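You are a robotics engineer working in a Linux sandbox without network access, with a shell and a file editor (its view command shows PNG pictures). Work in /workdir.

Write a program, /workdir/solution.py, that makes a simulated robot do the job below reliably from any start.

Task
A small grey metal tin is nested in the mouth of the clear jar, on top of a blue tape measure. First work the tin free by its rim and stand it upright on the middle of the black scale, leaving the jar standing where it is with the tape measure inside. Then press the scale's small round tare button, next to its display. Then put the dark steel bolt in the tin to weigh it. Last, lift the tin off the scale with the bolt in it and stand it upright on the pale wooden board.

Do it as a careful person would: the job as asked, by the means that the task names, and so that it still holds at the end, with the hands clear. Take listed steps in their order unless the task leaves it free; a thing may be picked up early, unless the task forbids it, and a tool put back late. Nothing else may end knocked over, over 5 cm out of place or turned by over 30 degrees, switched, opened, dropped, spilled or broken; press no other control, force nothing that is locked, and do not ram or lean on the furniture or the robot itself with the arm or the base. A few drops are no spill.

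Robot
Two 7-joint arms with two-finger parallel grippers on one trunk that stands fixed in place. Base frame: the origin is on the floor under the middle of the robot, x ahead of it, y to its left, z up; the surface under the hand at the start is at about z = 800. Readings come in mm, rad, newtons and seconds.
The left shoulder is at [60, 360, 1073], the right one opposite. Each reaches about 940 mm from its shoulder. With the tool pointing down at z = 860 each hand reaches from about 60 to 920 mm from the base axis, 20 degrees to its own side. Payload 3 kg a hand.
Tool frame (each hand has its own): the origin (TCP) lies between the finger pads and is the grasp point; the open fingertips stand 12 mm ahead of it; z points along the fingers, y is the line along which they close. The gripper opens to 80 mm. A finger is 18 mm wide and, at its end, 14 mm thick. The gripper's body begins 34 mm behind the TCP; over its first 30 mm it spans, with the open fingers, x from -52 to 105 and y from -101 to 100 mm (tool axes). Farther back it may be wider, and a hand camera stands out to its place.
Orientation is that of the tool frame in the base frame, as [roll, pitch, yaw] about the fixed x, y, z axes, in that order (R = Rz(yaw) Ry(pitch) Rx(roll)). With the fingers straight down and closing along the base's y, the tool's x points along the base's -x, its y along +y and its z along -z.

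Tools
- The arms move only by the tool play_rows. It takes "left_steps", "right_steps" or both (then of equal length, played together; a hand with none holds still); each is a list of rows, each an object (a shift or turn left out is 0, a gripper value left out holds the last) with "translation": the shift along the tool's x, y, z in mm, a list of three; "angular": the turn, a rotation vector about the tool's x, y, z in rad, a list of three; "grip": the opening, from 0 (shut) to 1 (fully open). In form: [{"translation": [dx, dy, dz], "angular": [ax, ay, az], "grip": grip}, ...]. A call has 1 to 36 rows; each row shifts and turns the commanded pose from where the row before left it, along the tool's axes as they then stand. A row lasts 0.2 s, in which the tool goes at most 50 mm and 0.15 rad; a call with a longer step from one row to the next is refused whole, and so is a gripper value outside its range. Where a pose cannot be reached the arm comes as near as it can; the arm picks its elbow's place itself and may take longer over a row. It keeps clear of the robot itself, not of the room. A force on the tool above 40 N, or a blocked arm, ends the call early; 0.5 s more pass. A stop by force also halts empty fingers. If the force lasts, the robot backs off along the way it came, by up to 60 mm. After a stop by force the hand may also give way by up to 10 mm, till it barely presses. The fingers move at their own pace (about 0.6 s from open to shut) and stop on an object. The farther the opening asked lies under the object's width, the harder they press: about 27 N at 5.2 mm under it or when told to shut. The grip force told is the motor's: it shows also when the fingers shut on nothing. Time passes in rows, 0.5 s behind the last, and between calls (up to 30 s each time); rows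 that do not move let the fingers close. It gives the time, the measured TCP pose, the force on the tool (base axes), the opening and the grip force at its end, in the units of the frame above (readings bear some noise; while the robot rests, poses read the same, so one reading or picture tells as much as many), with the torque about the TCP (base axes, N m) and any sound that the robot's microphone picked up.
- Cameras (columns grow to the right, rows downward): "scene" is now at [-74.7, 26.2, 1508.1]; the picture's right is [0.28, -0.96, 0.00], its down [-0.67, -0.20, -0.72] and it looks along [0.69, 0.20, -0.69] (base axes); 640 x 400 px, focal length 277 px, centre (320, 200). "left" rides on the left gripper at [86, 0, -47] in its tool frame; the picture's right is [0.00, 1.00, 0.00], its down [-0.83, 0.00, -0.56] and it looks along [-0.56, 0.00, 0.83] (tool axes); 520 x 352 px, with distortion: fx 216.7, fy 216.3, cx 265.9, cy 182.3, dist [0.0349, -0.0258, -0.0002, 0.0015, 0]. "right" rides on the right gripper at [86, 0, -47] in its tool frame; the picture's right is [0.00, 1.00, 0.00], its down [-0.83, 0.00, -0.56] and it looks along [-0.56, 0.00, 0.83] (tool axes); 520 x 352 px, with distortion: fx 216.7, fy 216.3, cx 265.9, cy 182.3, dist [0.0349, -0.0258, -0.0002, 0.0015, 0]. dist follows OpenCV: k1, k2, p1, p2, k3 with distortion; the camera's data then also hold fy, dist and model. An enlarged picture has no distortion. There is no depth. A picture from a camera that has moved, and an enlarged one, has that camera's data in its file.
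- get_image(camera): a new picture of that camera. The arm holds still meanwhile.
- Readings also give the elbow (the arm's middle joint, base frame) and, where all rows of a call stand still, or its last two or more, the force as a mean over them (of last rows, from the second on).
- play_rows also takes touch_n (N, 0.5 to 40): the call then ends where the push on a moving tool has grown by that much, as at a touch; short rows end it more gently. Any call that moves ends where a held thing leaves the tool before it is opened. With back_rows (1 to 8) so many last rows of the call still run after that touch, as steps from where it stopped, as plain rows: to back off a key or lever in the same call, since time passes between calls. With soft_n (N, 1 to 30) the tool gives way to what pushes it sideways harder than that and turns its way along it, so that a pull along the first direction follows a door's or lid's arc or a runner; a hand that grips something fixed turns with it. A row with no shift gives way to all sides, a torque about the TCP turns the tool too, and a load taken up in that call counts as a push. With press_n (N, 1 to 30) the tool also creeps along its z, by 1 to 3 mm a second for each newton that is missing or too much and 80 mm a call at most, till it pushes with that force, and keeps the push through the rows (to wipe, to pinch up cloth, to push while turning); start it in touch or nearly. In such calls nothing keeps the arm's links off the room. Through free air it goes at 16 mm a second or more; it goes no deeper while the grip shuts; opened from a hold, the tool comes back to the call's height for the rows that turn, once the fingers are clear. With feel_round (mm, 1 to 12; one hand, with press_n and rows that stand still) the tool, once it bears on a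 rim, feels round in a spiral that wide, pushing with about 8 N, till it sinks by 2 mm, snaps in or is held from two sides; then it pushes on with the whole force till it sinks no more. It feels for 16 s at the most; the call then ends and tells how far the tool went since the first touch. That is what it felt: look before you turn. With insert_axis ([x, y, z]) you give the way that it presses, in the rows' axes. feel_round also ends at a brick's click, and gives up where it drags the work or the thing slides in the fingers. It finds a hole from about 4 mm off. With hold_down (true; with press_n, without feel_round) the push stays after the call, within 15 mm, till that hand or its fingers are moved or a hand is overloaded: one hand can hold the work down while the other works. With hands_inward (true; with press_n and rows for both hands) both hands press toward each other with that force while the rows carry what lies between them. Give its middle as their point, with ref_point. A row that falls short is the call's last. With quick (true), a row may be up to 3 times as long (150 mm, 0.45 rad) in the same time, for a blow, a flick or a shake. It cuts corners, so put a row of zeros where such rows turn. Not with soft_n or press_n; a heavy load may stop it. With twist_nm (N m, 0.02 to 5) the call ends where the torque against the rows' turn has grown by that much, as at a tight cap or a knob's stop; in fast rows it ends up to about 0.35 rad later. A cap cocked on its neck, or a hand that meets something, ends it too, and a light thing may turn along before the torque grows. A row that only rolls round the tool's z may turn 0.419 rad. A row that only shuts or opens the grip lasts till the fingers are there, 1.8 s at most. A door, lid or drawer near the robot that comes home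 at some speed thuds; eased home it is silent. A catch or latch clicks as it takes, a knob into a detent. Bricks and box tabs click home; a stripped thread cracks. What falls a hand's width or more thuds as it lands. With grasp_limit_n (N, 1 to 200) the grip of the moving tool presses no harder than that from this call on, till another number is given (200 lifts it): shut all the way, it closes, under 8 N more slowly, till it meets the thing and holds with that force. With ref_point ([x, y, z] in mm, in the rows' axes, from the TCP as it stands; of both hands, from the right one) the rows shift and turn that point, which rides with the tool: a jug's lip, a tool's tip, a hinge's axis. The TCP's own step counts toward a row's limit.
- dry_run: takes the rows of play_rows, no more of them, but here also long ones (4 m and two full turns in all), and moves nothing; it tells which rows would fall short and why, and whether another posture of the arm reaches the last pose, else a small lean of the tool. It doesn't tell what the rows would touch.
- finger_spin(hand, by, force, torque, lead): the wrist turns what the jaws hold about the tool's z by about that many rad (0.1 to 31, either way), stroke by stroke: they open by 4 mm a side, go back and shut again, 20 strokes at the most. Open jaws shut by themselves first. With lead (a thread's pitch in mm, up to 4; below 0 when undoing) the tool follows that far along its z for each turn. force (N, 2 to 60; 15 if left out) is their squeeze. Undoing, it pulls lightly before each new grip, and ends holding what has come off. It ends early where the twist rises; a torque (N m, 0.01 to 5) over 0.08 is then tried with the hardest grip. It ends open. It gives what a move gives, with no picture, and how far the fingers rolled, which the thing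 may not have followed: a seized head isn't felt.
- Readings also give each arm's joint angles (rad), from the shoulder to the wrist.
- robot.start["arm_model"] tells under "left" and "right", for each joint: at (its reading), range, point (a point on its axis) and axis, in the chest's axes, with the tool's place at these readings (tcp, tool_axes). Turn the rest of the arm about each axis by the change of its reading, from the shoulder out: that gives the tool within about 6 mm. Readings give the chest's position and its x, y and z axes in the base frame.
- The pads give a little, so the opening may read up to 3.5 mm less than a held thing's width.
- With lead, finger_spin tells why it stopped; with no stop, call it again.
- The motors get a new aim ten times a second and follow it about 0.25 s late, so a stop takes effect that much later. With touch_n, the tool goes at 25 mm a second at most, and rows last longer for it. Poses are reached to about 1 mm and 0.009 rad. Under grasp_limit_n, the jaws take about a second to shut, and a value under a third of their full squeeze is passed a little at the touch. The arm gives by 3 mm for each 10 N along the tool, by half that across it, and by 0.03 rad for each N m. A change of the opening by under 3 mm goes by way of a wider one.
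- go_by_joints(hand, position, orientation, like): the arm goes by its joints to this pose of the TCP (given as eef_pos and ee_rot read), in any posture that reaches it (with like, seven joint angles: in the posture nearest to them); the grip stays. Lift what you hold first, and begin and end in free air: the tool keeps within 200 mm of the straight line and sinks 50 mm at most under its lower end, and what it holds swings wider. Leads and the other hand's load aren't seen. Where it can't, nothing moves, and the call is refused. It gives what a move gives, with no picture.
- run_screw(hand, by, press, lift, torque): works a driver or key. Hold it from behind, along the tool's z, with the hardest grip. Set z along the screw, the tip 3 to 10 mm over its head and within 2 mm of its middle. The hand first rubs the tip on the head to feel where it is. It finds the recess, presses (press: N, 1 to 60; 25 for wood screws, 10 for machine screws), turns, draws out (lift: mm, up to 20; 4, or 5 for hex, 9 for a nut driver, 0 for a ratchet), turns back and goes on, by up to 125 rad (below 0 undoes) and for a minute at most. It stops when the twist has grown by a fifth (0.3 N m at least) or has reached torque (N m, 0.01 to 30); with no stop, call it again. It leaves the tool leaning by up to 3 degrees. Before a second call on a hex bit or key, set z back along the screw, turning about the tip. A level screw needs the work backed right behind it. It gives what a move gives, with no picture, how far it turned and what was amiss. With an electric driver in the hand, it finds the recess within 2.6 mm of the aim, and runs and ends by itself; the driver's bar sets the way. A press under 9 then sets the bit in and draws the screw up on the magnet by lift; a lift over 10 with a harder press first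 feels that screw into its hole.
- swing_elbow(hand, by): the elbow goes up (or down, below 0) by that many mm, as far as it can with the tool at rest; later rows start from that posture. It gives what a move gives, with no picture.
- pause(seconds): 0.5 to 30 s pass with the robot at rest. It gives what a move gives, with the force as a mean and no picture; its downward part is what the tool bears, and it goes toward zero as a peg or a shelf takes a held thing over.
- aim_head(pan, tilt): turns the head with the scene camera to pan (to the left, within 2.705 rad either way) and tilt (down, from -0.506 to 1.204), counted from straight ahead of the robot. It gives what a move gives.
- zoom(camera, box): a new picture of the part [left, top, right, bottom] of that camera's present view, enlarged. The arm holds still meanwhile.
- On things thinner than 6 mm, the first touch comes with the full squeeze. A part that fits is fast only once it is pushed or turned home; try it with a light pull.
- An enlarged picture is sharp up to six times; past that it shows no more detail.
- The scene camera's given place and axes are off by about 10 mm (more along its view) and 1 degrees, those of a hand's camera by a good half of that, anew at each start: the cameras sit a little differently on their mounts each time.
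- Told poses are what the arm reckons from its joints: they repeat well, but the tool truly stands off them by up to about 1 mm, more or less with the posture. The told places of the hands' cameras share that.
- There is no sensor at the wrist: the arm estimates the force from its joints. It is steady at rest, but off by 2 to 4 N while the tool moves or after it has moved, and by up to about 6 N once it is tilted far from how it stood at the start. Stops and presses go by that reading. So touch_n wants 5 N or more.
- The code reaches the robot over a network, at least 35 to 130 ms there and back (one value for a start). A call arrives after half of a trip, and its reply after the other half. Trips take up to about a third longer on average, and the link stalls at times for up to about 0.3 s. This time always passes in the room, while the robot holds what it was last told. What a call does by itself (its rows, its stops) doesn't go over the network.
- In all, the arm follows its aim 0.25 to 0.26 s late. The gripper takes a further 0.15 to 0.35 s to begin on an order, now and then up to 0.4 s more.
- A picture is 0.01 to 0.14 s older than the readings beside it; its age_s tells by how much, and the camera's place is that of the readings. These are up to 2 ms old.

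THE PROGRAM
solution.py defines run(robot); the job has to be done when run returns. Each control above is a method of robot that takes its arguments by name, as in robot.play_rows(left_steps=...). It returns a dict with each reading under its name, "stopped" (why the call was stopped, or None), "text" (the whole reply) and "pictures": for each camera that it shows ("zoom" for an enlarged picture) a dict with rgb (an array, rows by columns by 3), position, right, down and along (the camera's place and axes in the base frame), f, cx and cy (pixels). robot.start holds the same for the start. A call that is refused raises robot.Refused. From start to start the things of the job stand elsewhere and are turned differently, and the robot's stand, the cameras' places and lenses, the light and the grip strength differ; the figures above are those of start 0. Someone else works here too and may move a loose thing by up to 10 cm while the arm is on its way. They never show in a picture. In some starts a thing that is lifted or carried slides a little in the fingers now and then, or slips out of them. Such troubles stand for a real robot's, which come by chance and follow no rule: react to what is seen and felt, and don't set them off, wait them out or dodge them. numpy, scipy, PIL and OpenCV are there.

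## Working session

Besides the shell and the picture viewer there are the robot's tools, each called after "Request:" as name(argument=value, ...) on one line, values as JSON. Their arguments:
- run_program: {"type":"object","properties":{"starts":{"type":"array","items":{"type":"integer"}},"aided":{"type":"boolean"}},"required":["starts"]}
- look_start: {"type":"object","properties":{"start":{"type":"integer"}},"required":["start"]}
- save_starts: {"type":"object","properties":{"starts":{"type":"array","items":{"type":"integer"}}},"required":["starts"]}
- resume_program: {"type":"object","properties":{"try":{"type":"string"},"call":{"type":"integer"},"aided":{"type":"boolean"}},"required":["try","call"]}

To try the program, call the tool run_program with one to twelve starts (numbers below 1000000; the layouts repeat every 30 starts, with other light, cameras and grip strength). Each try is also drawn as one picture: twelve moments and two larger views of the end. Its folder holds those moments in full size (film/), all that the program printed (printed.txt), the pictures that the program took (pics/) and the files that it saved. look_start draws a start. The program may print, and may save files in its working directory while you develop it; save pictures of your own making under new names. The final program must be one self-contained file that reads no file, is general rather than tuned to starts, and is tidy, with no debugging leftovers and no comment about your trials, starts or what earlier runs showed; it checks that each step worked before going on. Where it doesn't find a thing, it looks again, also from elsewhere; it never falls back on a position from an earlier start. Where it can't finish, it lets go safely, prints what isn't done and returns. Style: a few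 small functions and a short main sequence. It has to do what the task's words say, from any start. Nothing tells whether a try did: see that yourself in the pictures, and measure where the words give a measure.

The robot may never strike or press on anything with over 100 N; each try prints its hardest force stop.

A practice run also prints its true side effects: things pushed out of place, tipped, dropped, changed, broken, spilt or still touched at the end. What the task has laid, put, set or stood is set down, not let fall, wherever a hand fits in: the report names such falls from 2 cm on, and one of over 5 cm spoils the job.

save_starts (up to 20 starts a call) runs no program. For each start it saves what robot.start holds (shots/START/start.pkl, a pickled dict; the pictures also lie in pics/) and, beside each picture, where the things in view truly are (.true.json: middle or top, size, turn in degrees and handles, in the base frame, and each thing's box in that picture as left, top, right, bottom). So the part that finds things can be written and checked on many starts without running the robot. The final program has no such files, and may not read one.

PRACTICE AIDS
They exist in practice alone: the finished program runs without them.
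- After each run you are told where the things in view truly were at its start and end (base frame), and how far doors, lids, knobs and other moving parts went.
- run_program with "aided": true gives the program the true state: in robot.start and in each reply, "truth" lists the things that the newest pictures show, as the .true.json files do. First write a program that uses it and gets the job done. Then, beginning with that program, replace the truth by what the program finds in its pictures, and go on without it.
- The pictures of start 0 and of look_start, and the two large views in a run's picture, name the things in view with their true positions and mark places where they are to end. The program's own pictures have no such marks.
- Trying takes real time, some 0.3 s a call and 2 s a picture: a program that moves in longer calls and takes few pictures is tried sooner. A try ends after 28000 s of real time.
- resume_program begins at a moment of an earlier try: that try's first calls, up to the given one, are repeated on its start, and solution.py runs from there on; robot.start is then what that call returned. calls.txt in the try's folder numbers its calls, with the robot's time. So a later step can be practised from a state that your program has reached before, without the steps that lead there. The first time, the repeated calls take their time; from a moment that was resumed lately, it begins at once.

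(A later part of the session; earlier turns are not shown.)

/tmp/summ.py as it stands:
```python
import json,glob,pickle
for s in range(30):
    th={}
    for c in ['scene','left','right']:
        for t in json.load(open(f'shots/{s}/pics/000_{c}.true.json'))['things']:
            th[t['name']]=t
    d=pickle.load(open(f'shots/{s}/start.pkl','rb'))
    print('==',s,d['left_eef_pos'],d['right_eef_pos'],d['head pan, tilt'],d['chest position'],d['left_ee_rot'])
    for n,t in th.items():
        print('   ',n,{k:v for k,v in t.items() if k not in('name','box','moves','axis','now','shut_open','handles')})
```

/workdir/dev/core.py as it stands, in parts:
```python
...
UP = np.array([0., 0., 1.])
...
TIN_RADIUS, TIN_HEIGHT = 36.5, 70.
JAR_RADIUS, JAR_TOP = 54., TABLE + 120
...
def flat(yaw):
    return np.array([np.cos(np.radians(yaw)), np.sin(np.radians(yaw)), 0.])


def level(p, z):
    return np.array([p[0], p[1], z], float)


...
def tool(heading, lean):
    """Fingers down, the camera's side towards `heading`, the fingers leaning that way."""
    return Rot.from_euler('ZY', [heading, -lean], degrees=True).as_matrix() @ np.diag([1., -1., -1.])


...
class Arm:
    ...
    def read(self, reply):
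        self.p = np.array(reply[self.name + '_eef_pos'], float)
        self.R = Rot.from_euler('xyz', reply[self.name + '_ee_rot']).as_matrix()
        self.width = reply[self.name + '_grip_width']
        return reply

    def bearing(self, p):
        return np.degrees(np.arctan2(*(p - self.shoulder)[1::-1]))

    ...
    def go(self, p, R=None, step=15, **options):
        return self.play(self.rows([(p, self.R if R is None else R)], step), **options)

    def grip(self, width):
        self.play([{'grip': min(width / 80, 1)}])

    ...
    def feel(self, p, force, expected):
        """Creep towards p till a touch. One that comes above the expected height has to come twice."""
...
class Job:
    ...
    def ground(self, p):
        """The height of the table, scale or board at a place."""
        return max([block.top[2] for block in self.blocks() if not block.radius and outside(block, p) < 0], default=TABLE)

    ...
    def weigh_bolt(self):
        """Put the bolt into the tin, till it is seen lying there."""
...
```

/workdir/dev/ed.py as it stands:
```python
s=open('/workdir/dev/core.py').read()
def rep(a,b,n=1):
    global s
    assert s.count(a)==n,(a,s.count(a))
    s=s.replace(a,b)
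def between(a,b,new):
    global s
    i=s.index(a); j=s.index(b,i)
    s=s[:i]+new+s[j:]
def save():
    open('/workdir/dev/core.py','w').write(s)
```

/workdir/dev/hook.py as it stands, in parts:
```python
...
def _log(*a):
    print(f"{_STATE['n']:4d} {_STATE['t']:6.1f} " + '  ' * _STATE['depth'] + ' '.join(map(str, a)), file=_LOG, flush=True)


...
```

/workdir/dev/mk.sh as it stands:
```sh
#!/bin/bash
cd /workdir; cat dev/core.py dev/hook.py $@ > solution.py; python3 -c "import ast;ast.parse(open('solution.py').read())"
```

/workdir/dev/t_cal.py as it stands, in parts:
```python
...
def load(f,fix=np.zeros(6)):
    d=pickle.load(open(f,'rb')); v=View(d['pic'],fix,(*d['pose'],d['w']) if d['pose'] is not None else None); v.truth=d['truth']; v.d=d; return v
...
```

View /workdir/viz/m.png

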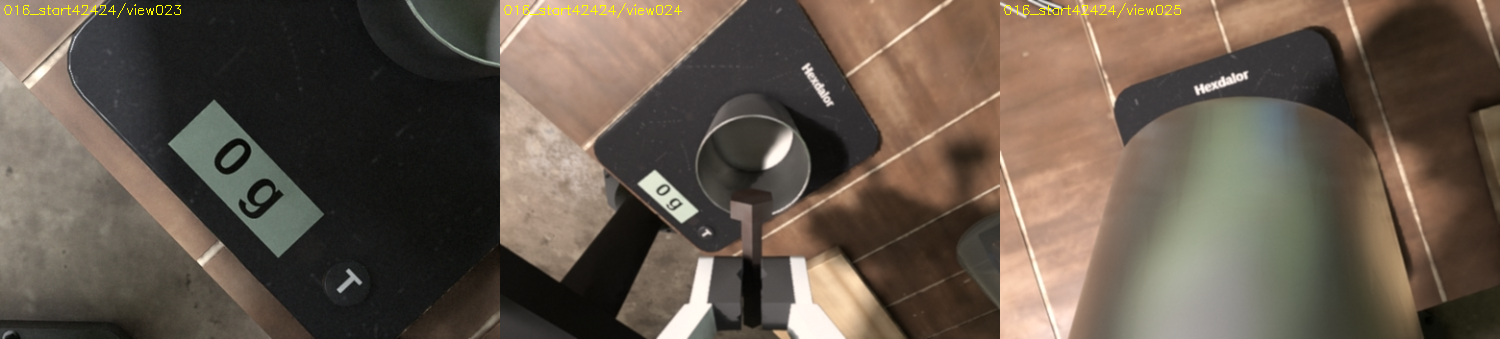

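```bash
cd /workdir/dev; cat > e4.py <<'EOF'
from ed import *
between('''        R = tool(arm.bearing(seen.p) + 70, self.bolt_lean - 45)''','''    def weigh_bolt(''','''        R = tool(arm.bearing(seen.p) + 70, self.bolt_lean - 45)
        p = level(seen.p, self.ground(seen.p) + TIN_HEIGHT) + 17 * R[:, 2]
        arm.go(p + 75 * UP, R)
        arm.go(p + 55 * UP, R)
        arm.feel(p, 6, p[2] + 4)
        if arm.p[2] < p[2] + 8:
            arm.grip(arm.width + 6)
            arm.grip(0)    # open fingers could wedge in the rim and lift the tin
        arm.go(p + 80 * UP, step=10)
        if arm.width < 3:
            arm.load = arm.load[:0]

''')
save()
EOF
python3 e4.py; cd ..; dev/mk.sh; python3 - <<'EOF'
import glob,re
out=[]
for d in sorted(glob.glob('/workdir/runs/01[0-9]_start*')):
    L=open(d+'/log.txt').read().split('\n')
    for i,l in enumerate(L):
        if '= feel left' in l and ' 6 8' in l and '> let_go' not in ''.join(L[i-4:i]):
            a=re.search(r'\[([^\]]*)\] R\(h [-\d]+, lean (\d+)\) w ([\d.]+)',L[i-1]); b=re.search(r' w ([\d.]+)',L[i+1]); 
            goal=float(re.search(r'\[([^\]]*)\]',l).group(1).split()[2])
            out.append((round(888-float(a.group(1).split()[2]),1),round(888-goal,1),int(a.group(2)),round(float(b.group(1))-float(a.group(3)),1),'T' if 'True' in l else ''))
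out.sort(); print(out[:6]); print(out[-12:])
EOF
```

```text
[(16.0, 16.5, 20, 6.2, ''), (16.6, 17.6, 20, 5.7, ''), (17.0, 18.3, 10, 6.1, ''), (17.1, 18.8, 10, 5.9, ''), (17.3, 19.1, 10, 5.9, ''), (17.5, 16.9, 20, 6.0, '')]
[(22.1, 19.5, 10, 6.0, ''), (22.3, 20.7, 10, 4.6, ''), (22.3, 20.8, 20, 6.0, ''), (22.4, 19.9, 10, 5.9, ''), (22.8, 19.6, 10, 6.1, ''), (22.8, 19.7, 10, 5.5, ''), (22.8, 21.1, 9, 6.0, ''), (22.8, 21.4, 10, 6.0, ''), (23.2, 20.1, 10, 5.9, ''), (23.8, 20.7, 10, 5.7, ''), (24.2, 21.5, 20, 5.0, ''), (24.4, 22.8, 10, 5.7, '')]
```

```bash
cd /workdir/dev; cat > e5.py <<'EOF'
from ed import *
rep('''        arm.go(p + 55 * UP, R)
        arm.feel(p, 6''','''        arm.feel(p, 6''')
save()
EOF
python3 e5.py; cd ..; dev/mk.sh
```

```text
(no output)
```

Request:
run_program(starts=[42424,310021,77702,560043,98765,400026,218228,871710,30012,654313,505034,7215])

```text
start 42424: the program ran to its end; ended at 211 s after 114 calls; force stops 0; side effects: none; picture: runs/017_start42424/film.png
truly, at the start (base frame, mm): small tin middle [809.0, -126.0, 906.0], turned -90.0 degrees; kitchen scale pan top [668.0, 160.0, 818.0], turned -90.0 degrees; kitchen scale tare button middle [564.0, 105.0, 819.0], slid to -0.0 (shut 0.0, open 2.0); bolt middle [808.0, 192.0, 806.0], turned -25.0 degrees; cage base board middle [585.0, -132.0, 807.0], turned -93.0 degrees; bottle cap middle [889.0, -331.0, 995.0], turned -70.0 degrees; kitchen scale middle [650.0, 160.0, 809.0], turned -90.0 degrees; brush jar middle [810.0, -130.0, 860.0], turned -90.0 degrees; tape measure middle [810.0, -130.0, 837.0], turned -90.0 degrees
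truly, at the end (base frame, mm): small tin middle [587.0, -132.0, 850.0], turned -85.0 degrees; kitchen scale pan top [668.0, 160.0, 818.0], turned -90.0 degrees; kitchen scale tare button middle [564.0, 105.0, 819.0], slid to -0.0 (shut 0.0, open 2.0); bolt middle [579.0, -135.0, 825.0], turned -48.0 degrees; cage base board middle [585.0, -132.0, 807.0], turned -93.0 degrees; bottle cap middle [889.0, -331.0, 995.0], turned -70.0 degrees; kitchen scale middle [650.0, 160.0, 809.0], turned -90.0 degrees
truly, parts that move: kitchen scale tare button slides from 0 (shut) to 2 (open) mm: -0 at the start, -0 to 1.5 on the way, -0 at the end; long-nose pliers handle turns from 0 (shut) to 30 (open) degrees: 0 at the start, 0 to 0 on the way, 0 at the end; row of wire tips turns from 0 (shut) to 120 (open) degrees: -0 at the start, -0 to -0 on the way, -0 at the end; row of wire tips turns from 0 (shut) to 120 (open) degrees: -0 at the start, -0 to -0 on the way, -0 at the end
Done.
time 211.3 calls 114 views 32

start 310021: the program ran to its end; ended at 237 s after 135 calls; force stops 0; side effects: none; picture: runs/017_start310021/film.png
truly, at the start (base frame, mm): small tin middle [809.0, -76.0, 906.0], turned -90.0 degrees; kitchen scale pan top [668.0, 210.0, 818.0], turned -90.0 degrees; kitchen scale tare button middle [564.0, 155.0, 819.0], slid to -0.0 (shut 0.0, open 2.0); bolt middle [799.0, 116.0, 806.0], turned -12.0 degrees; cage base board middle [588.0, -114.0, 807.0], turned 91.0 degrees; bottle cap middle [889.0, -281.0, 995.0], turned -70.0 degrees; brush jar middle [810.0, -80.0, 860.0], turned -90.0 degrees; water bottle middle [889.0, -281.0, 899.0], turned -70.0 degrees; tape measure middle [810.0, -80.0, 837.0], turned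 -90.0 degrees
truly, at the end (base frame, mm): small tin middle [590.0, -116.0, 850.0], turned -88.0 degrees; kitchen scale pan top [668.0, 210.0, 818.0], turned -90.0 degrees; kitchen scale tare button middle [564.0, 155.0, 819.0], slid to -0.0 (shut 0.0, open 2.0); bolt middle [584.0, -121.0, 825.0], turned -45.0 degrees; cage base board middle [588.0, -114.0, 807.0], turned 91.0 degrees; kitchen scale middle [650.0, 210.0, 809.0], turned -90.0 degrees; bottle cap middle [889.0, -281.0, 995.0], turned -70.0 degrees
truly, parts that move: kitchen scale tare button slides from 0 (shut) to 2 (open) mm: -0 at the start, -0 to 1.5 on the way, -0 at the end; long-nose pliers handle turns from 0 (shut) to 30 (open) degrees: 0 at the start, 0 to 0 on the way, 0 at the end
Done.
time 237.4 calls 135 views 34

start 77702: the program ran to its end; ended at 193 s after 102 calls; force stops 0; side effects: none; picture: runs/017_start77702/film.png
truly, at the start (base frame, mm): small tin middle [759.0, -76.0, 906.0], turned -90.0 degrees; kitchen scale pan top [618.0, 210.0, 818.0], turned -90.0 degrees; kitchen scale tare button middle [514.0, 155.0, 819.0], slid to -0.0 (shut 0.0, open 2.0); bolt middle [823.0, 165.0, 806.0], turned 87.0 degrees; cage base board middle [581.0, -190.0, 807.0], turned -75.0 degrees; bottle cap middle [839.0, -281.0, 995.0], turned -70.0 degrees; brush jar middle [760.0, -80.0, 860.0], turned -90.0 degrees; water bottle middle [839.0, -281.0, 899.0], turned -70.0 degrees; tape measure middle [760.0, -80.0, 837.0], turned -90.0 degrees; kitchen scale middle [600.0, 210.0, 809.0], turned -90.0 degrees; wire frame middle [867.0, -280.0, 812.0], turned -92.0 degrees; wire frame middle [863.0, -281.0, 808.0], turned -92.0 degrees
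truly, at the end (base frame, mm): small tin middle [583.0, -195.0, 850.0], turned -94.0 degrees; kitchen scale pan top [618.0, 210.0, 818.0], turned -90.0 degrees; kitchen scale tare button middle [514.0, 155.0, 819.0], slid to -0.0 (shut 0.0, open 2.0); bolt middle [578.0, -200.0, 825.0], turned 114.0 degrees; cage base board middle [581.0, -190.0, 807.0], turned -75.0 degrees; kitchen scale middle [600.0, 210.0, 809.0], turned -90.0 degrees; bottle cap middle [839.0, -281.0, 995.0], turned -70.0 degrees
truly, parts that move: kitchen scale tare button slides from 0 (shut) to 2 (open) mm: -0 at the start, -0 to 1.6 on the way, -0 at the end; long-nose pliers handle turns from 0 (shut) to 30 (open) degrees: 0 at the start, 0 to 0 on the way, 0 at the end; row of wire ends turns from 0 (shut) to 100 (open) degrees: -0 at the start, -0 to -0 on the way, -0 at the end; row of wire ends turns from 0 (shut) to 100 (open) degrees: -0 at the start, -0 to -0 on the way, -0 at the end; row of wire tips turns from 0 (shut) to 120 (open) degrees: -0 at the start, -0 to -0 on the way, -0 at the end; row of wire tips turns from 0 (shut) to 120 (open) degrees: -0 at the start, -0 to -0 on the way, -0 at the end; row of wire ends turns from 0 (shut) to 100 (open) degrees: 0 at the start, 0 to 0 on the way, 0 at the end; row of wire tips turns from 0 (shut) to 120 (open) degrees: -0 at the start, -0 to -0 on the way, -0 at the end
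Done.
time 192.9 calls 102 views 31

start 560043: the program ran to its end; ended at 211 s after 115 calls; force stops 0; side effects: none; picture: runs/017_start560043/film.png
truly, at the start (base frame, mm): small tin middle [809.0, -126.0, 906.0], turned -90.0 degrees; kitchen scale pan top [668.0, 160.0, 818.0], turned -90.0 degrees; kitchen scale tare button middle [564.0, 105.0, 819.0], slid to -0.0 (shut 0.0, open 2.0); bolt middle [844.0, 73.0, 806.0], turned -152.0 degrees; cage base board middle [662.0, -90.0, 807.0], turned 97.0 degrees; kitchen scale middle [650.0, 160.0, 809.0], turned -90.0 degrees
truly, at the end (base frame, mm): small tin middle [664.0, -92.0, 850.0], turned -88.0 degrees; kitchen scale pan top [668.0, 160.0, 818.0], turned -90.0 degrees; kitchen scale tare button middle [564.0, 105.0, 819.0], slid to -0.0 (shut 0.0, open 2.0); bolt middle [660.0, -76.0, 825.0], turned -70.0 degrees; cage base board middle [662.0, -90.0, 807.0], turned 97.0 degrees; bottle cap middle [889.0, -331.0, 995.0], turned -70.0 degrees; kitchen scale middle [650.0, 160.0, 809.0], turned -90.0 degrees
truly, parts that move: kitchen scale tare button slides from 0 (shut) to 2 (open) mm: -0 at the start, -0 to 1.7 on the way, -0 at the end; row of wire ends turns from 0 (shut) to 100 (open) degrees: -0 at the start, -0 to -0 on the way, -0 at the end; row of wire tips turns from 0 (shut) to 120 (open) degrees: -0 at the start, -0 to -0 on the way, -0 at the end; long-nose pliers handle turns from 0 (shut) to 30 (open) degrees: 0 at the start, 0 to 0 on the way, 0 at the end; row of wire tips turns from 0 (shut) to 120 (open) degrees: -0 at the start, -0 to -0 on the way, -0 at the end; row of wire ends turns from 0 (shut) to 100 (open) degrees: 0 at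 the start, 0 to 0 on the way, 0 at the end; row of wire tips turns from 0 (shut) to 120 (open) degrees: -0 at the start, -0 to -0 on the way, -0 at the end; row of wire tips turns from 0 (shut) to 120 (open) degrees: -0 at the start, -0 to -0 on the way, -0 at the end
Done.
time 211.2 calls 115 views 32

start 98765: the program ran to its end; ended at 193 s after 103 calls; force stops 0; side effects: none; picture: runs/017_start98765/film.png
truly, at the start (base frame, mm): small tin middle [809.0, -126.0, 906.0], turned -90.0 degrees; kitchen scale pan top [668.0, 160.0, 818.0], turned -90.0 degrees; kitchen scale tare button middle [564.0, 105.0, 819.0], slid to -0.0 (shut 0.0, open 2.0); bolt middle [890.0, 100.0, 806.0], turned -92.0 degrees; cage base board middle [624.0, -284.0, 807.0], turned 179.0 degrees; bottle cap middle [889.0, -331.0, 995.0], turned -70.0 degrees; kitchen scale middle [650.0, 160.0, 809.0], turned -90.0 degrees; brush jar middle [810.0, -130.0, 860.0], turned -90.0 degrees; tape measure middle [810.0, -130.0, 837.0], turned -90.0 degrees
truly, at the end (base frame, mm): small tin middle [625.0, -286.0, 850.0], turned -107.0 degrees; kitchen scale pan top [668.0, 160.0, 818.0], turned -90.0 degrees; kitchen scale tare button middle [564.0, 105.0, 819.0], slid to -0.0 (shut 0.0, open 2.0); bolt middle [620.0, -270.0, 825.0], turned -77.0 degrees; cage base board middle [624.0, -284.0, 807.0], turned 179.0 degrees; bottle cap middle [889.0, -331.0, 995.0], turned -70.0 degrees; kitchen scale middle [650.0, 160.0, 809.0], turned -90.0 degrees
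truly, parts that move: kitchen scale tare button slides from 0 (shut) to 2 (open) mm: -0 at the start, -0 to 1.6 on the way, -0 at the end; row of wire ends turns from 0 (shut) to 100 (open) degrees: -0 at the start, -0 to -0 on the way, -0 at the end; row of wire tips turns from 0 (shut) to 120 (open) degrees: -0 at the start, -0 to -0 on the way, -0 at the end; long-nose pliers handle turns from 0 (shut) to 30 (open) degrees: 0 at the start, 0 to 0 on the way, 0 at the end; row of wire tips turns from 0 (shut) to 120 (open) degrees: -0 at the start, -0 to -0 on the way, -0 at the end; row of wire ends turns from 0 (shut) to 100 (open) degrees: 0 at the start, 0 to 0 on the way, 0 at the end; row of wire tips turns from 0 (shut) to 120 (open) degrees: -0 at the start, -0 to -0 on the way, -0 at the end; row of wire tips turns from 0 (shut) to 120 (open) degrees: -0 at the start, -0 to -0 on the way, -0 at the end
Done.
time 192.5 calls 103 views 31

start 400026: the program ran to its end; ended at 195 s after 103 calls; force stops 0; side effects: none; picture: runs/017_start400026/film.png
truly, at the start (base frame, mm): small tin middle [809.0, -76.0, 906.0], turned -90.0 degrees; kitchen scale pan top [668.0, 210.0, 818.0], turned -90.0 degrees; kitchen scale tare button middle [564.0, 155.0, 819.0], slid to -0.0 (shut 0.0, open 2.0); bolt middle [849.0, 73.0, 806.0], turned 34.0 degrees; cage base board middle [623.0, -177.0, 807.0], turned 59.0 degrees; bottle cap middle [889.0, -281.0, 995.0], turned -70.0 degrees; brush jar middle [810.0, -80.0, 860.0], turned -90.0 degrees; tape measure middle [810.0, -80.0, 837.0], turned -90.0 degrees; water bottle middle [889.0, -281.0, 899.0], turned -70.0 degrees; kitchen scale middle [650.0, 210.0, 809.0], turned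 -90.0 degrees
truly, at the end (base frame, mm): small tin middle [625.0, -178.0, 850.0], turned -96.0 degrees; kitchen scale pan top [668.0, 210.0, 818.0], turned -90.0 degrees; kitchen scale tare button middle [564.0, 155.0, 819.0], slid to -0.0 (shut 0.0, open 2.0); bolt middle [626.0, -179.0, 825.0], turned 128.0 degrees; cage base board middle [623.0, -177.0, 807.0], turned 59.0 degrees; kitchen scale middle [650.0, 210.0, 809.0], turned -90.0 degrees; bottle cap middle [889.0, -281.0, 995.0], turned -70.0 degrees
truly, parts that move: kitchen scale tare button slides from 0 (shut) to 2 (open) mm: -0 at the start, -0 to 1.5 on the way, -0 at the end; long-nose pliers handle turns from 0 (shut) to 30 (open) degrees: 0 at the start, 0 to 0 on the way, 0 at the end; row of wire ends turns from 0 (shut) to 100 (open) degrees: 0 at the start, 0 to 0 on the way, 0 at the end; row of wire tips turns from 0 (shut) to 120 (open) degrees: -0 at the start, -0 to -0 on the way, -0 at the end; row of wire ends turns from 0 (shut) to 100 (open) degrees: 0 at the start, 0 to 0 on the way, 0 at the end; row of wire tips turns from 0 (shut) to 120 (open) degrees: -0 at the start, -0 to -0 on the way, -0 at the end; row of wire ends turns from 0 (shut) to 100 (open) degrees: -0 at the start, -0 to -0 on the way, -0 at the end; row of wire tips turns from 0 (shut) to 120 (open) degrees: -0 at the start, -0 to -0 on the way, -0 at the end
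Done.
time 194.5 calls 103 views 31

start 218228: the program ran to its end; ended at 202 s after 102 calls; force stops 0; side effects: none; picture: runs/017_start218228/film.png
truly, at the start (base frame, mm): small tin middle [809.0, -76.0, 906.0], turned -90.0 degrees; kitchen scale pan top [668.0, 210.0, 818.0], turned -90.0 degrees; kitchen scale tare button middle [564.0, 155.0, 819.0], slid to -0.0 (shut 0.0, open 2.0); bolt middle [841.0, 186.0, 806.0], turned -122.0 degrees; cage base board middle [623.0, -252.0, 807.0], turned -66.0 degrees; bottle cap middle [889.0, -281.0, 995.0], turned -70.0 degrees; kitchen scale middle [650.0, 210.0, 809.0], turned -90.0 degrees; brush jar middle [810.0, -80.0, 860.0], turned -90.0 degrees; tape measure middle [810.0, -80.0, 837.0], turned -90.0 degrees; water bottle middle [889.0, -281.0, 899.0], turned -70.0 degrees; wire frame middle [917.0, -280.0, 812.0], turned -92.0 degrees; wire frame middle [913.0, -281.0, 808.0], turned -92.0 degrees
truly, at the end (base frame, mm): small tin middle [622.0, -255.0, 850.0], turned -102.0 degrees; kitchen scale pan top [668.0, 210.0, 818.0], turned -90.0 degrees; kitchen scale tare button middle [564.0, 155.0, 819.0], slid to -0.0 (shut 0.0, open 2.0); bolt middle [615.0, -256.0, 825.0], turned -53.0 degrees; cage base board middle [623.0, -252.0, 807.0], turned -66.0 degrees; kitchen scale middle [650.0, 210.0, 809.0], turned -90.0 degrees; bottle cap middle [889.0, -281.0, 995.0], turned -70.0 degrees
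truly, parts that move: kitchen scale tare button slides from 0 (shut) to 2 (open) mm: -0 at the start, -0 to 1.4 on the way, -0 at the end; long-nose pliers handle turns from 0 (shut) to 30 (open) degrees: 0 at the start, 0 to 0 on the way, 0 at the end; row of wire tips turns from 0 (shut) to 120 (open) degrees: -0 at the start, -0 to -0 on the way, -0 at the end; row of wire tips turns from 0 (shut) to 120 (open) degrees: -0 at the start, -0 to -0 on the way, -0 at the end; row of wire tips turns from 0 (shut) to 120 (open) degrees: -0 at the start, -0 to -0 on the way, -0 at the end; row of wire ends turns from 0 (shut) to 100 (open) degrees: -0 at the start, -0 to -0 on the way, -0 at the end; row of wire tips turns from 0 (shut) to 120 (open) degrees: -0 at the start, -0 to -0 on the way, -0 at the end
Done.
time 201.4 calls 102 views 31

start 871710: the program ran to its end; ended at 211 s after 113 calls; force stops 0; side effects: none; picture: runs/017_start871710/film.png
truly, at the start (base frame, mm): small tin middle [809.0, -126.0, 906.0], turned -90.0 degrees; kitchen scale pan top [668.0, 160.0, 818.0], turned -90.0 degrees; kitchen scale tare button middle [564.0, 105.0, 819.0], slid to -0.0 (shut 0.0, open 2.0); bolt middle [856.0, 78.0, 806.0], turned 173.0 degrees; cage base board middle [608.0, -81.0, 807.0], turned 85.0 degrees; bottle cap middle [889.0, -331.0, 995.0], turned -70.0 degrees
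truly, at the end (base frame, mm): small tin middle [610.0, -81.0, 850.0], turned -88.0 degrees; kitchen scale pan top [668.0, 160.0, 818.0], turned -90.0 degrees; kitchen scale tare button middle [564.0, 105.0, 819.0], slid to -0.0 (shut 0.0, open 2.0); bolt middle [609.0, -83.0, 825.0], turned 129.0 degrees; cage base board middle [608.0, -81.0, 807.0], turned 85.0 degrees; bottle cap middle [889.0, -331.0, 995.0], turned -70.0 degrees; kitchen scale middle [650.0, 160.0, 809.0], turned -90.0 degrees
truly, parts that move: kitchen scale tare button slides from 0 (shut) to 2 (open) mm: -0 at the start, -0 to 1.5 on the way, -0 at the end; long-nose pliers handle turns from 0 (shut) to 30 (open) degrees: 0 at the start, 0 to 0 on the way, 0 at the end; row of wire ends turns from 0 (shut) to 100 (open) degrees: 0 at the start, 0 to 0 on the way, 0 at the end; row of wire tips turns from 0 (shut) to 120 (open) degrees: -0 at the start, -0 to -0 on the way, -0 at the end; row of wire tips turns from 0 (shut) to 120 (open) degrees: -0 at the start, -0 to -0 on the way, -0 at the end; row of wire tips turns from 0 (shut) to 120 (open) degrees: -0 at the start, -0 to -0 on the way, -0 at the end
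Done.
time 210.7 calls 113 views 32

start 30012: the program ran to its end; ended at 194 s after 102 calls; force stops 0; side effects: none; picture: runs/017_start30012/film.png
truly, at the start (base frame, mm): small tin middle [759.0, -76.0, 906.0], turned -90.0 degrees; kitchen scale pan top [618.0, 210.0, 818.0], turned -90.0 degrees; kitchen scale tare button middle [514.0, 155.0, 819.0], slid to -0.0 (shut 0.0, open 2.0); bolt middle [750.0, 113.0, 806.0], turned 92.0 degrees; cage base board middle [567.0, -187.0, 807.0], turned -123.0 degrees; bottle cap middle [839.0, -281.0, 995.0], turned -70.0 degrees
truly, at the end (base frame, mm): small tin middle [569.0, -189.0, 850.0], turned -96.0 degrees; kitchen scale pan top [618.0, 210.0, 818.0], turned -90.0 degrees; kitchen scale tare button middle [514.0, 155.0, 819.0], slid to -0.0 (shut 0.0, open 2.0); bolt middle [562.0, -188.0, 825.0], turned 121.0 degrees; cage base board middle [567.0, -187.0, 807.0], turned -123.0 degrees; kitchen scale middle [600.0, 210.0, 809.0], turned -90.0 degrees; bottle cap middle [839.0, -281.0, 995.0], turned -70.0 degrees
truly, parts that move: kitchen scale tare button slides from 0 (shut) to 2 (open) mm: -0 at the start, -0 to 1.5 on the way, -0 at the end; long-nose pliers handle turns from 0 (shut) to 30 (open) degrees: 0 at the start, 0 to 0 on the way, 0 at the end; row of wire ends turns from 0 (shut) to 100 (open) degrees: -0 at the start, -0 to -0 on the way, -0 at the end; row of wire ends turns from 0 (shut) to 100 (open) degrees: -0 at the start, -0 to -0 on the way, -0 at the end; row of wire tips turns from 0 (shut) to 120 (open) degrees: -0 at the start, -0 to -0 on the way, -0 at the end; row of wire tips turns from 0 (shut) to 120 (open) degrees: -0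 at the start, -0 to -0 on the way, -0 at the end; row of wire ends turns from 0 (shut) to 100 (open) degrees: 0 at the start, 0 to 0 on the way, 0 at the end; row of wire tips turns from 0 (shut) to 120 (open) degrees: -0 at the start, -0 to -0 on the way, -0 at the end
Done.
time 193.9 calls 102 views 31

start 654313: the program ran to its end; ended at 218 s after 114 calls; force stops 0; side effects: none; picture: runs/017_start654313/film.png
truly, at the start (base frame, mm): small tin middle [809.0, -126.0, 906.0], turned -90.0 degrees; kitchen scale pan top [668.0, 160.0, 818.0], turned -90.0 degrees; kitchen scale tare button middle [564.0, 105.0, 819.0], slid to -0.0 (shut 0.0, open 2.0); bolt middle [899.0, 153.0, 806.0], turned -156.0 degrees; cage base board middle [596.0, -233.0, 807.0], turned -78.0 degrees; kitchen scale middle [650.0, 160.0, 809.0], turned -90.0 degrees
truly, at the end (base frame, mm): small tin middle [597.0, -234.0, 850.0], turned -96.0 degrees; kitchen scale pan top [668.0, 160.0, 818.0], turned -90.0 degrees; kitchen scale tare button middle [564.0, 105.0, 819.0], slid to -0.0 (shut 0.0, open 2.0); bolt middle [589.0, -235.0, 825.0], turned -59.0 degrees; cage base board middle [596.0, -233.0, 807.0], turned -78.0 degrees; bottle cap middle [889.0, -331.0, 995.0], turned -70.0 degrees; kitchen scale middle [650.0, 160.0, 809.0], turned -90.0 degrees
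truly, parts that move: kitchen scale tare button slides from 0 (shut) to 2 (open) mm: -0 at the start, -0 to 1.6 on the way, -0 at the end; row of wire ends turns from 0 (shut) to 100 (open) degrees: -0 at the start, -0 to -0 on the way, -0 at the end; row of wire tips turns from 0 (shut) to 120 (open) degrees: -0 at the start, -0 to -0 on the way, -0 at the end; long-nose pliers handle turns from 0 (shut) to 30 (open) degrees: 0 at the start, 0 to 0 on the way, 0 at the end; row of wire ends turns from 0 (shut) to 100 (open) degrees: 0 at the start, 0 to 0 on the way, 0 at the end; row of wire tips turns from 0 (shut) to 120 (open) degrees: -0 at the start, -0 to -0 on the way, -0 at the end; row of wire ends turns from 0 (shut) to 100 (open) degrees: -0 at the start, -0 to -0 on the way, -0 at the end; row of wire tips turns from 0 (shut) to 120 (open) degrees: -0 at the start, -0 to -0 on the way, -0 at the end
Done.
time 218.1 calls 114 views 32

start 505034: the program ran to its end; ended at 214 s after 113 calls; force stops 0; side effects: none; picture: runs/017_start505034/film.png
truly, at the start (base frame, mm): small tin middle [759.0, -126.0, 906.0], turned -90.0 degrees; kitchen scale pan top [618.0, 160.0, 818.0], turned -90.0 degrees; kitchen scale tare button middle [514.0, 105.0, 819.0], slid to -0.0 (shut 0.0, open 2.0); bolt middle [827.0, 122.0, 806.0], turned -20.0 degrees; cage base board middle [575.0, -150.0, 807.0], turned 86.0 degrees; bottle cap middle [839.0, -331.0, 995.0], turned -70.0 degrees; brush jar middle [760.0, -130.0, 860.0], turned -90.0 degrees; tape measure middle [760.0, -130.0, 837.0], turned -90.0 degrees; water bottle middle [839.0, -331.0, 899.0], turned -70.0 degrees; wire frame middle [867.0, -330.0, 812.0], turned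 -92.0 degrees; wire frame middle [863.0, -331.0, 808.0], turned -92.0 degrees; wire frame middle [873.0, -322.0, 814.0], turned -84.0 degrees; wire frame middle [871.0, -328.0, 810.0], turned -84.0 degrees; kitchen scale middle [600.0, 160.0, 809.0], turned -90.0 degrees; wire frame middle [863.0, -327.0, 801.0], turned -91.0 degrees; wire frame middle [868.0, -332.0, 805.0], turned -91.0 degrees
truly, at the end (base frame, mm): small tin middle [578.0, -154.0, 850.0], turned -91.0 degrees; kitchen scale pan top [618.0, 160.0, 818.0], turned -90.0 degrees; kitchen scale tare button middle [514.0, 105.0, 819.0], slid to -0.0 (shut 0.0, open 2.0); bolt middle [569.0, -152.0, 825.0], turned -55.0 degrees; cage base board middle [575.0, -150.0, 807.0], turned 86.0 degrees; bottle cap middle [839.0, -331.0, 995.0], turned -70.0 degrees; kitchen scale middle [600.0, 160.0, 809.0], turned -90.0 degrees; water bottle middle [839.0, -331.0, 899.0], turned -70.0 degrees
truly, parts that move: kitchen scale tare button slides from 0 (shut) to 2 (open) mm: -0 at the start, -0 to 1.4 on the way, -0 at the end; row of wire tips turns from 0 (shut) to 120 (open) degrees: -0 at the start, -0 to -0 on the way, -0 at the end; row of wire ends turns from 0 (shut) to 100 (open) degrees: -0 at the start, -0 to -0 on the way, -0 at the end; row of wire ends turns from 0 (shut) to 100 (open) degrees: -0 at the start, -0 to -0 on the way, -0 at the end; row of wire tips turns from 0 (shut) to 120 (open) degrees: -0 at the start, -0 to -0 on the way, -0 at the end; row of wire ends turns from 0 (shut) to 100 (open) degrees: 0 at the start, 0 to 0 on the way, 0 at the end; row of wire tips turns from 0 (shut) to 120 (open) degrees: -0 at the start, -0 to -0 on the way, -0 at the end; row of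 wire tips turns from 0 (shut) to 120 (open) degrees: -0 at the start, -0 to -0 on the way, -0 at the end
Done.
time 213.9 calls 113 views 32

start 7215: the program ran to its end; ended at 194 s after 102 calls; force stops 0; side effects: none; picture: runs/017_start7215/film.png
truly, at the start (base frame, mm): small tin middle [760.0, -126.0, 906.0], turned -90.0 degrees; kitchen scale pan top [618.0, 160.0, 818.0], turned -90.0 degrees; kitchen scale tare button middle [514.0, 105.0, 819.0], slid to -0.0 (shut 0.0, open 2.0); bolt middle [720.0, 36.0, 806.0], turned -86.0 degrees; cage base board middle [573.0, -183.0, 807.0], turned -104.0 degrees; bottle cap middle [839.0, -331.0, 995.0], turned -70.0 degrees; kitchen scale middle [600.0, 160.0, 809.0], turned -90.0 degrees; water bottle middle [839.0, -331.0, 899.0], turned -70.0 degrees; brush jar middle [760.0, -130.0, 860.0], turned -90.0 degrees; tape measure middle [760.0, -130.0, 837.0], turned -90.0 degrees
truly, at the end (base frame, mm): small tin middle [574.0, -182.0, 850.0], turned -94.0 degrees; kitchen scale pan top [618.0, 160.0, 818.0], turned -90.0 degrees; kitchen scale tare button middle [514.0, 105.0, 819.0], slid to -0.0 (shut 0.0, open 2.0); bolt middle [578.0, -176.0, 825.0], turned -67.0 degrees; cage base board middle [573.0, -183.0, 807.0], turned -104.0 degrees; bottle cap middle [839.0, -331.0, 995.0], turned -70.0 degrees; kitchen scale middle [600.0, 160.0, 809.0], turned -90.0 degrees; water bottle middle [839.0, -331.0, 899.0], turned -70.0 degrees
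truly, parts that move: kitchen scale tare button slides from 0 (shut) to 2 (open) mm: -0 at the start, -0 to 1.5 on the way, -0 at the end; row of wire tips turns from 0 (shut) to 120 (open) degrees: -0 at the start, -0 to -0 on the way, -0 at the end; row of wire ends turns from 0 (shut) to 100 (open) degrees: -0 at the start, -0 to -0 on the way, -0 at the end; row of wire ends turns from 0 (shut) to 100 (open) degrees: -0 at the start, -0 to -0 on the way, -0 at the end; row of wire tips turns from 0 (shut) to 120 (open) degrees: -0 at the start, -0 to -0 on the way, -0 at the end; row of wire tips turns from 0 (shut) to 120 (open) degrees: -0 at the start, -0 to -0 on the way, -0 at the end; row of wire ends turns from 0 (shut) to 100 (open) degrees: 0 at the start, 0 to 0 on the way, 0 at the end; row of wire tips turns from 0 (shut) to 120 (open) degrees: -0 at the start, -0 to -0 on the way, -0 at the end
Done.
time 193.9 calls 102 views 31
```

```bash
cd /workdir; cat > dev/margins.py <<'EOF'
import sys,re,glob,os,collections
import numpy as np
D=sorted(sum([glob.glob(f'/workdir/runs/{a}_start*') for a in sys.argv[1:]],[]))
M=collections.defaultdict(list)
for d in D:
    if not os.path.exists(d+'/log.txt'): continue
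    r=os.path.basename(d); L=open(d+'/log.txt').read().split('\n'); ctx=''
    for i,l in enumerate(L):
        m=re.search(r'> (\w+)',l)
        if m and '->' not in l: ctx=m.group(1)
        m=re.search(r'= (find_scale|find_board|find_button|find_bolt|fit_rim|spot_rim) +(\(?View#\d+(, View#\d+)?).*-> \w+\(\[([^\]]*)\].*, ([\d.]+)\)',l)
        if m: M[m.group(1)+('2' if m.group(3) else '')+':'+ctx].append((float(m.group(5)),r,m.group(2).strip('(')))
        if m and m.group(1)=='fit_rim' and m.group(3) and float(m.group(4).split()[2])>920: M['jar z'].append((float(m.group(4).split()[2]),r,''))
        if '. dry' in l: M['dry fails'].append((0,r,ctx))
        if 'read_zero' in l and 'True' not in l: M['read_zero not true'].append((0,r,l.split('->')[1][:12]))
        if '= fit_mount' in l and '-> None' in l: M['mount none'].append((0,r,''))
    M['pinch_bolt count'].append((-sum('> pinch_bolt' in l for l in L),r,''))
    M['pinch_tin count'].append((-sum('> pinch_tin' in l for l in L),r,''))
print(len(D),'runs')
for k,v in sorted(M.items()):
    v.sort(); print(f'{k:28s} n={len(v):3d} med={v[len(v)//2][0]} max={v[-1][0]} low:',' '.join(f'{a}({b[2:].replace("start","")},{c.replace("View","")})' for a,b,c in v[:3]))
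EOF
python3 dev/margins.py 012 013 016 017; python3 dev/summ.py 017; grep -E "pinch_bolt|plan_bolt|find_bolt" runs/017_start310021/log.txt | cut -c1-150
```

```text
48 runs
dry fails                    n=  3 med=0 max=0 low: 0(2_120,fetch_bolt) 0(2_127,fetch_bolt) 0(2_127,fetch_bolt)
find_board:see_board         n=132 med=0.91 max=0.95 low: 0.44(2_124,#24) 0.44(2_124,#25) 0.56(2_124,#26)
find_board:survey            n= 50 med=0.77 max=0.92 low: 0.52(2_124,#3) 0.59(2_124,#2) 0.59(3_124,#2)
find_bolt:fetch_bolt         n= 96 med=0.8 max=0.89 low: 0.72(3_135,#10) 0.72(7_654313,#12) 0.72(7_7215,#12)
find_bolt:pinch_bolt         n= 33 med=0.82 max=0.9 low: 0.76(2_147,#11) 0.76(3_2007,#13) 0.76(7_505034,#15)
find_button:see_tin          n=  3 med=0.47 max=0.47 low: 0.46(2_122,#26) 0.47(2_122,#20) 0.47(2_122,#23)
find_button:tare             n= 48 med=0.66 max=0.79 low: 0.46(2_122,#17) 0.52(2_144,#18) 0.55(6_48311,#22)
find_scale:see_scale         n=136 med=0.88 max=0.91 low: 0.84(6_48311,#20) 0.85(6_123456,#13) 0.85(6_264819,#13)
find_scale:survey            n= 48 med=0.93 max=0.94 low: 0.85(2_149,#2) 0.85(6_264819,#2) 0.85(6_90127,#2)
fit_rim2:pinch_tin           n= 95 med=0.92 max=1.0 low: 0.61(6_90127,#16, #17) 0.62(6_123456,#16, #17) 0.78(7_654313,#27, #28)
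fit_rim:carry_bolt           n= 47 med=0.93 max=0.96 low: 0.86(3_124,#23) 0.86(7_42424,#24) 0.87(6_42424,#24)
fit_rim:pinch_tin            n= 47 med=0.94 max=0.99 low: 0.82(6_15558,#18) 0.9(6_123456,#17) 0.9(6_48311,#28)
fit_rim:see_tin              n=295 med=1.0 max=1.0 low: 0.0(6_42424,#25) 0.0(6_42424,#27) 0.18(6_42424,#29)
jar z                        n= 48 med=941.3 max=943.5 low: 937.6(6_48311,) 937.9(6_123456,) 939.6(6_90127,)
mount none                   n=  1 med=0 max=0 low: 0(3_132,)
pinch_bolt count             n= 48 med=-2 max=-1 low: -4(7_310021,) -3(3_124,) -2(2_120,)
pinch_tin count              n= 48 med=-2 max=-1 low: -3(3_146,) -2(2_120,) -2(2_123,)
spot_rim2:calibrate          n= 48 med=0.56 max=0.69 low: 0.35(2_127,#4, #5) 0.37(2_123,#4, #5) 0.37(2_126,#4, #5)
spot_rim:carry_bolt          n= 47 med=0.63 max=0.68 low: 0.52(3_146,#22) 0.56(2_126,#20) 0.56(3_131,#22)
spot_rim:see_tin             n=295 med=0.78 max=0.89 low: 0.38(6_42424,#29) 0.39(6_42424,#26) 0.4(6_42424,#31)
017_start7215 pb tin dz+1 w4.6/4.6/4.3 z:T tin dz+1 w4.6/4.6/4.6 | Done. time 193.9 calls 102 views 31
017_start30012 pb tin dz+2 w4.7/4.7/4.7 z:T tin dz+1 w4.7/4.7/4.7 | Done. time 193.9 calls 102 views 31
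017_start42424 pb pb tin dz+2 w4.5/4.5/4.5 z:T tin dz+2 w4.5/4.5/4.5 | Done. time 211.3 calls 114 views 32
017_start77702 pb tin dz+1 w4.8/4.8/4.5 z:T tin dz+1 w4.5/4.5/4.5 | Done. time 192.9 calls 102 views 31
017_start98765 pb tin dz+0 w4.8/4.8/4.6 z:T tin dz+7 w4.8/4.8/4.8 | Done. time 192.5 calls 103 views 31
017_start218228 pb tin dz+2 w4.6/4.6/4.6 z:T tin dz+1 w4.6/4.6/4.6 | Done. time 201.4 calls 102 views 31
017_start310021 pb pb pb pb tin dz+2 w4.6/4.6/4.6 z:T tin dz+1 w4.8/4.8/4.8 | Done. time 237.4 calls 135 views 34
017_start400026 pb tin dz+2 w4.5/4.5/4.5 z:T tin dz+2 w4.8/4.5/4.5 | Done. time 194.5 calls 103 views 31
017_start505034 pb pb tin dz+0 w4.7/4.5/4.5 z:T tin dz+1 w4.8/4.8/4.8 | Done. time 213.9 calls 113 views 32
017_start560043 pb pb tin dz+3 w4.7/4.7/4.7 z:T tin dz+8 w4.7/4.7/4.7 | Done. time 211.2 calls 115 views 32
017_start654313 pb pb tin dz+6 w4.4/4.1/4.1 z:T tin dz+1 w4.4/4.4/4.4 | Done. time 218.1 calls 114 views 32
017_start871710 pb pb tin dz+1 w4.6/4.6/4.6 z:T tin dz+1 w4.8/4.8/4.8 | Done. time 210.7 calls 113 views 32
  23   37.2     = find_bolt  View#12 -> Spot([797.8 116.  805. ], 76.0, 0.81) [0.6s]
  24   37.2     = plan_bolt  Spot([797.8 116.  805. ], 76.0, 0.81) -> ([799.2 117.3 813.6], R(h 44, lean 25)) [0.0s]
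  26   42.4     = find_bolt  View#14 -> Spot([797.2 114.8 805. ], 78.0, 0.82) [0.2s]
  26   42.4     > pinch_bolt  Spot([797.2 114.8 805. ], 78.0, 0.82)
  27   42.4       = plan_bolt  Spot([797.2 114.8 805. ], 78.0, 0.82) -> ([798.5 116.2 813.6], R(h 46, lean 25)) [0.0s]
  34   55.6     < pinch_bolt  -> False 
  35   55.6     = plan_bolt  Spot([798.5 116.7 805. ], 45.8, 0.00) -> ([800.2 117.5 813.6], R(h 26, lean 25)) [0.0s]
  37   57.7     = find_bolt  View#15 -> Spot([796.1 115.5 805. ], 46.0, 0.80) [0.2s]
  37   57.7     > pinch_bolt  Spot([796.1 115.5 805. ], 46.0, 0.80)
  38   57.7       = plan_bolt  Spot([796.1 115.5 805. ], 46.0, 0.80) -> ([797.8 116.3 813.6], R(h 26, lean 25)) [0.0s]
  45   70.8     < pinch_bolt  -> False 
  46   70.8     = plan_bolt  Spot([798.  117.1 805. ], 26.2, 0.00) -> ([799.9 117.3 813.6], R(h 6, lean 25)) [0.0s]
  48   72.9     = find_bolt  View#16 -> Spot([796.8 118.9 805. ], 28.0, 0.81) [0.2s]
  48   72.9     > pinch_bolt  Spot([796.8 118.9 805. ], 28.0, 0.81)
  49   72.9       = plan_bolt  Spot([796.8 118.9 805. ], 28.0, 0.81) -> ([798.7 119.2 813.6], R(h 8, lean 25)) [0.0s]
  56   86.2     < pinch_bolt  -> False 
  57   86.2     = plan_bolt  Spot([798.6 119.  805. ], 8.0, 0.00) -> ([793.6 118.3 813.6], R(h 8, lean 25)) [0.0s]
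  59   88.0     = find_bolt  View#17 -> Spot([798.6 119.6 805. ], 8.0, 0.83) [0.2s]
  59   88.0     > pinch_bolt  Spot([798.6 119.6 805. ], 8.0, 0.83)
  60   88.0       = plan_bolt  Spot([798.6 119.6 805. ], 8.0, 0.83) -> ([793.6 118.9 813.6], R(h 8, lean 25)) [0.0s]
  65   97.3     < pinch_bolt  -> True 
```

```bash
cd /workdir; cat > dev/shift.py <<'EOF'


# ============================ dev only: falsify stored places once each, as if the thing had been moved
_rng = np.random.default_rng(5)
_ONCE = set()


def _once(key):
    if key in _ONCE:
        return False
    _ONCE.add(key)
    return True


def _off(lo, hi, job):
    seed = int(abs(np.sum(job.robot.start['pictures']['scene']['rgb'][::37, ::41].astype(int)))) + len(_ONCE)
    r = np.random.default_rng(seed)
    d = r.uniform(60, 100) * flat(r.uniform(lo, hi))
    _log('SHIFT', np.round(d))
    return d


_stand, _pinch, _lower, _tare, _plan = Job.stand_tin, Job.pinch_tin, Job.lower_bolt, Job.tare, Job.plan_bolt


def _s(self, name, shape, along):
    if _once(name):
        s = getattr(self, name)
        setattr(self, name, s._replace(p=s.p + _off(100, 260, self)))
    return _stand(self, name, shape, along)


def _l(self):
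    if _once('lower'):
        self.tin = self.tin._replace(p=self.tin.p + _off(0, 360, self))
    return _lower(self)


def _p(self, view):
    if self.tin.p[2] < JAR_TOP and _once('pinch'):
        self.tin = self.tin._replace(p=self.tin.p + _off(160, 300, self))
    return _pinch(self, view)


def _t(self):
    if _once('tare'):
        self.scale = self.scale._replace(p=self.scale.p + _off(180, 300, self))
    return _tare(self)


_fetch = Job.fetch_bolt


def _f(self, views):
    if _once('bolt'):
        true_find = self.find_bolt

        def lying(view, wrong=()):
            del self.find_bolt
            s = true_find(view, wrong)
            return s._replace(p=s.p + _off(90, 150, self))
        self.find_bolt = lying
    return _fetch(self, views)


Job.stand_tin, Job.pinch_tin, Job.lower_bolt, Job.tare, Job.fetch_bolt = _s, _p, _l, _t, _f
EOF
dev/mk.sh dev/shift.py
```

```text
(no output)
```

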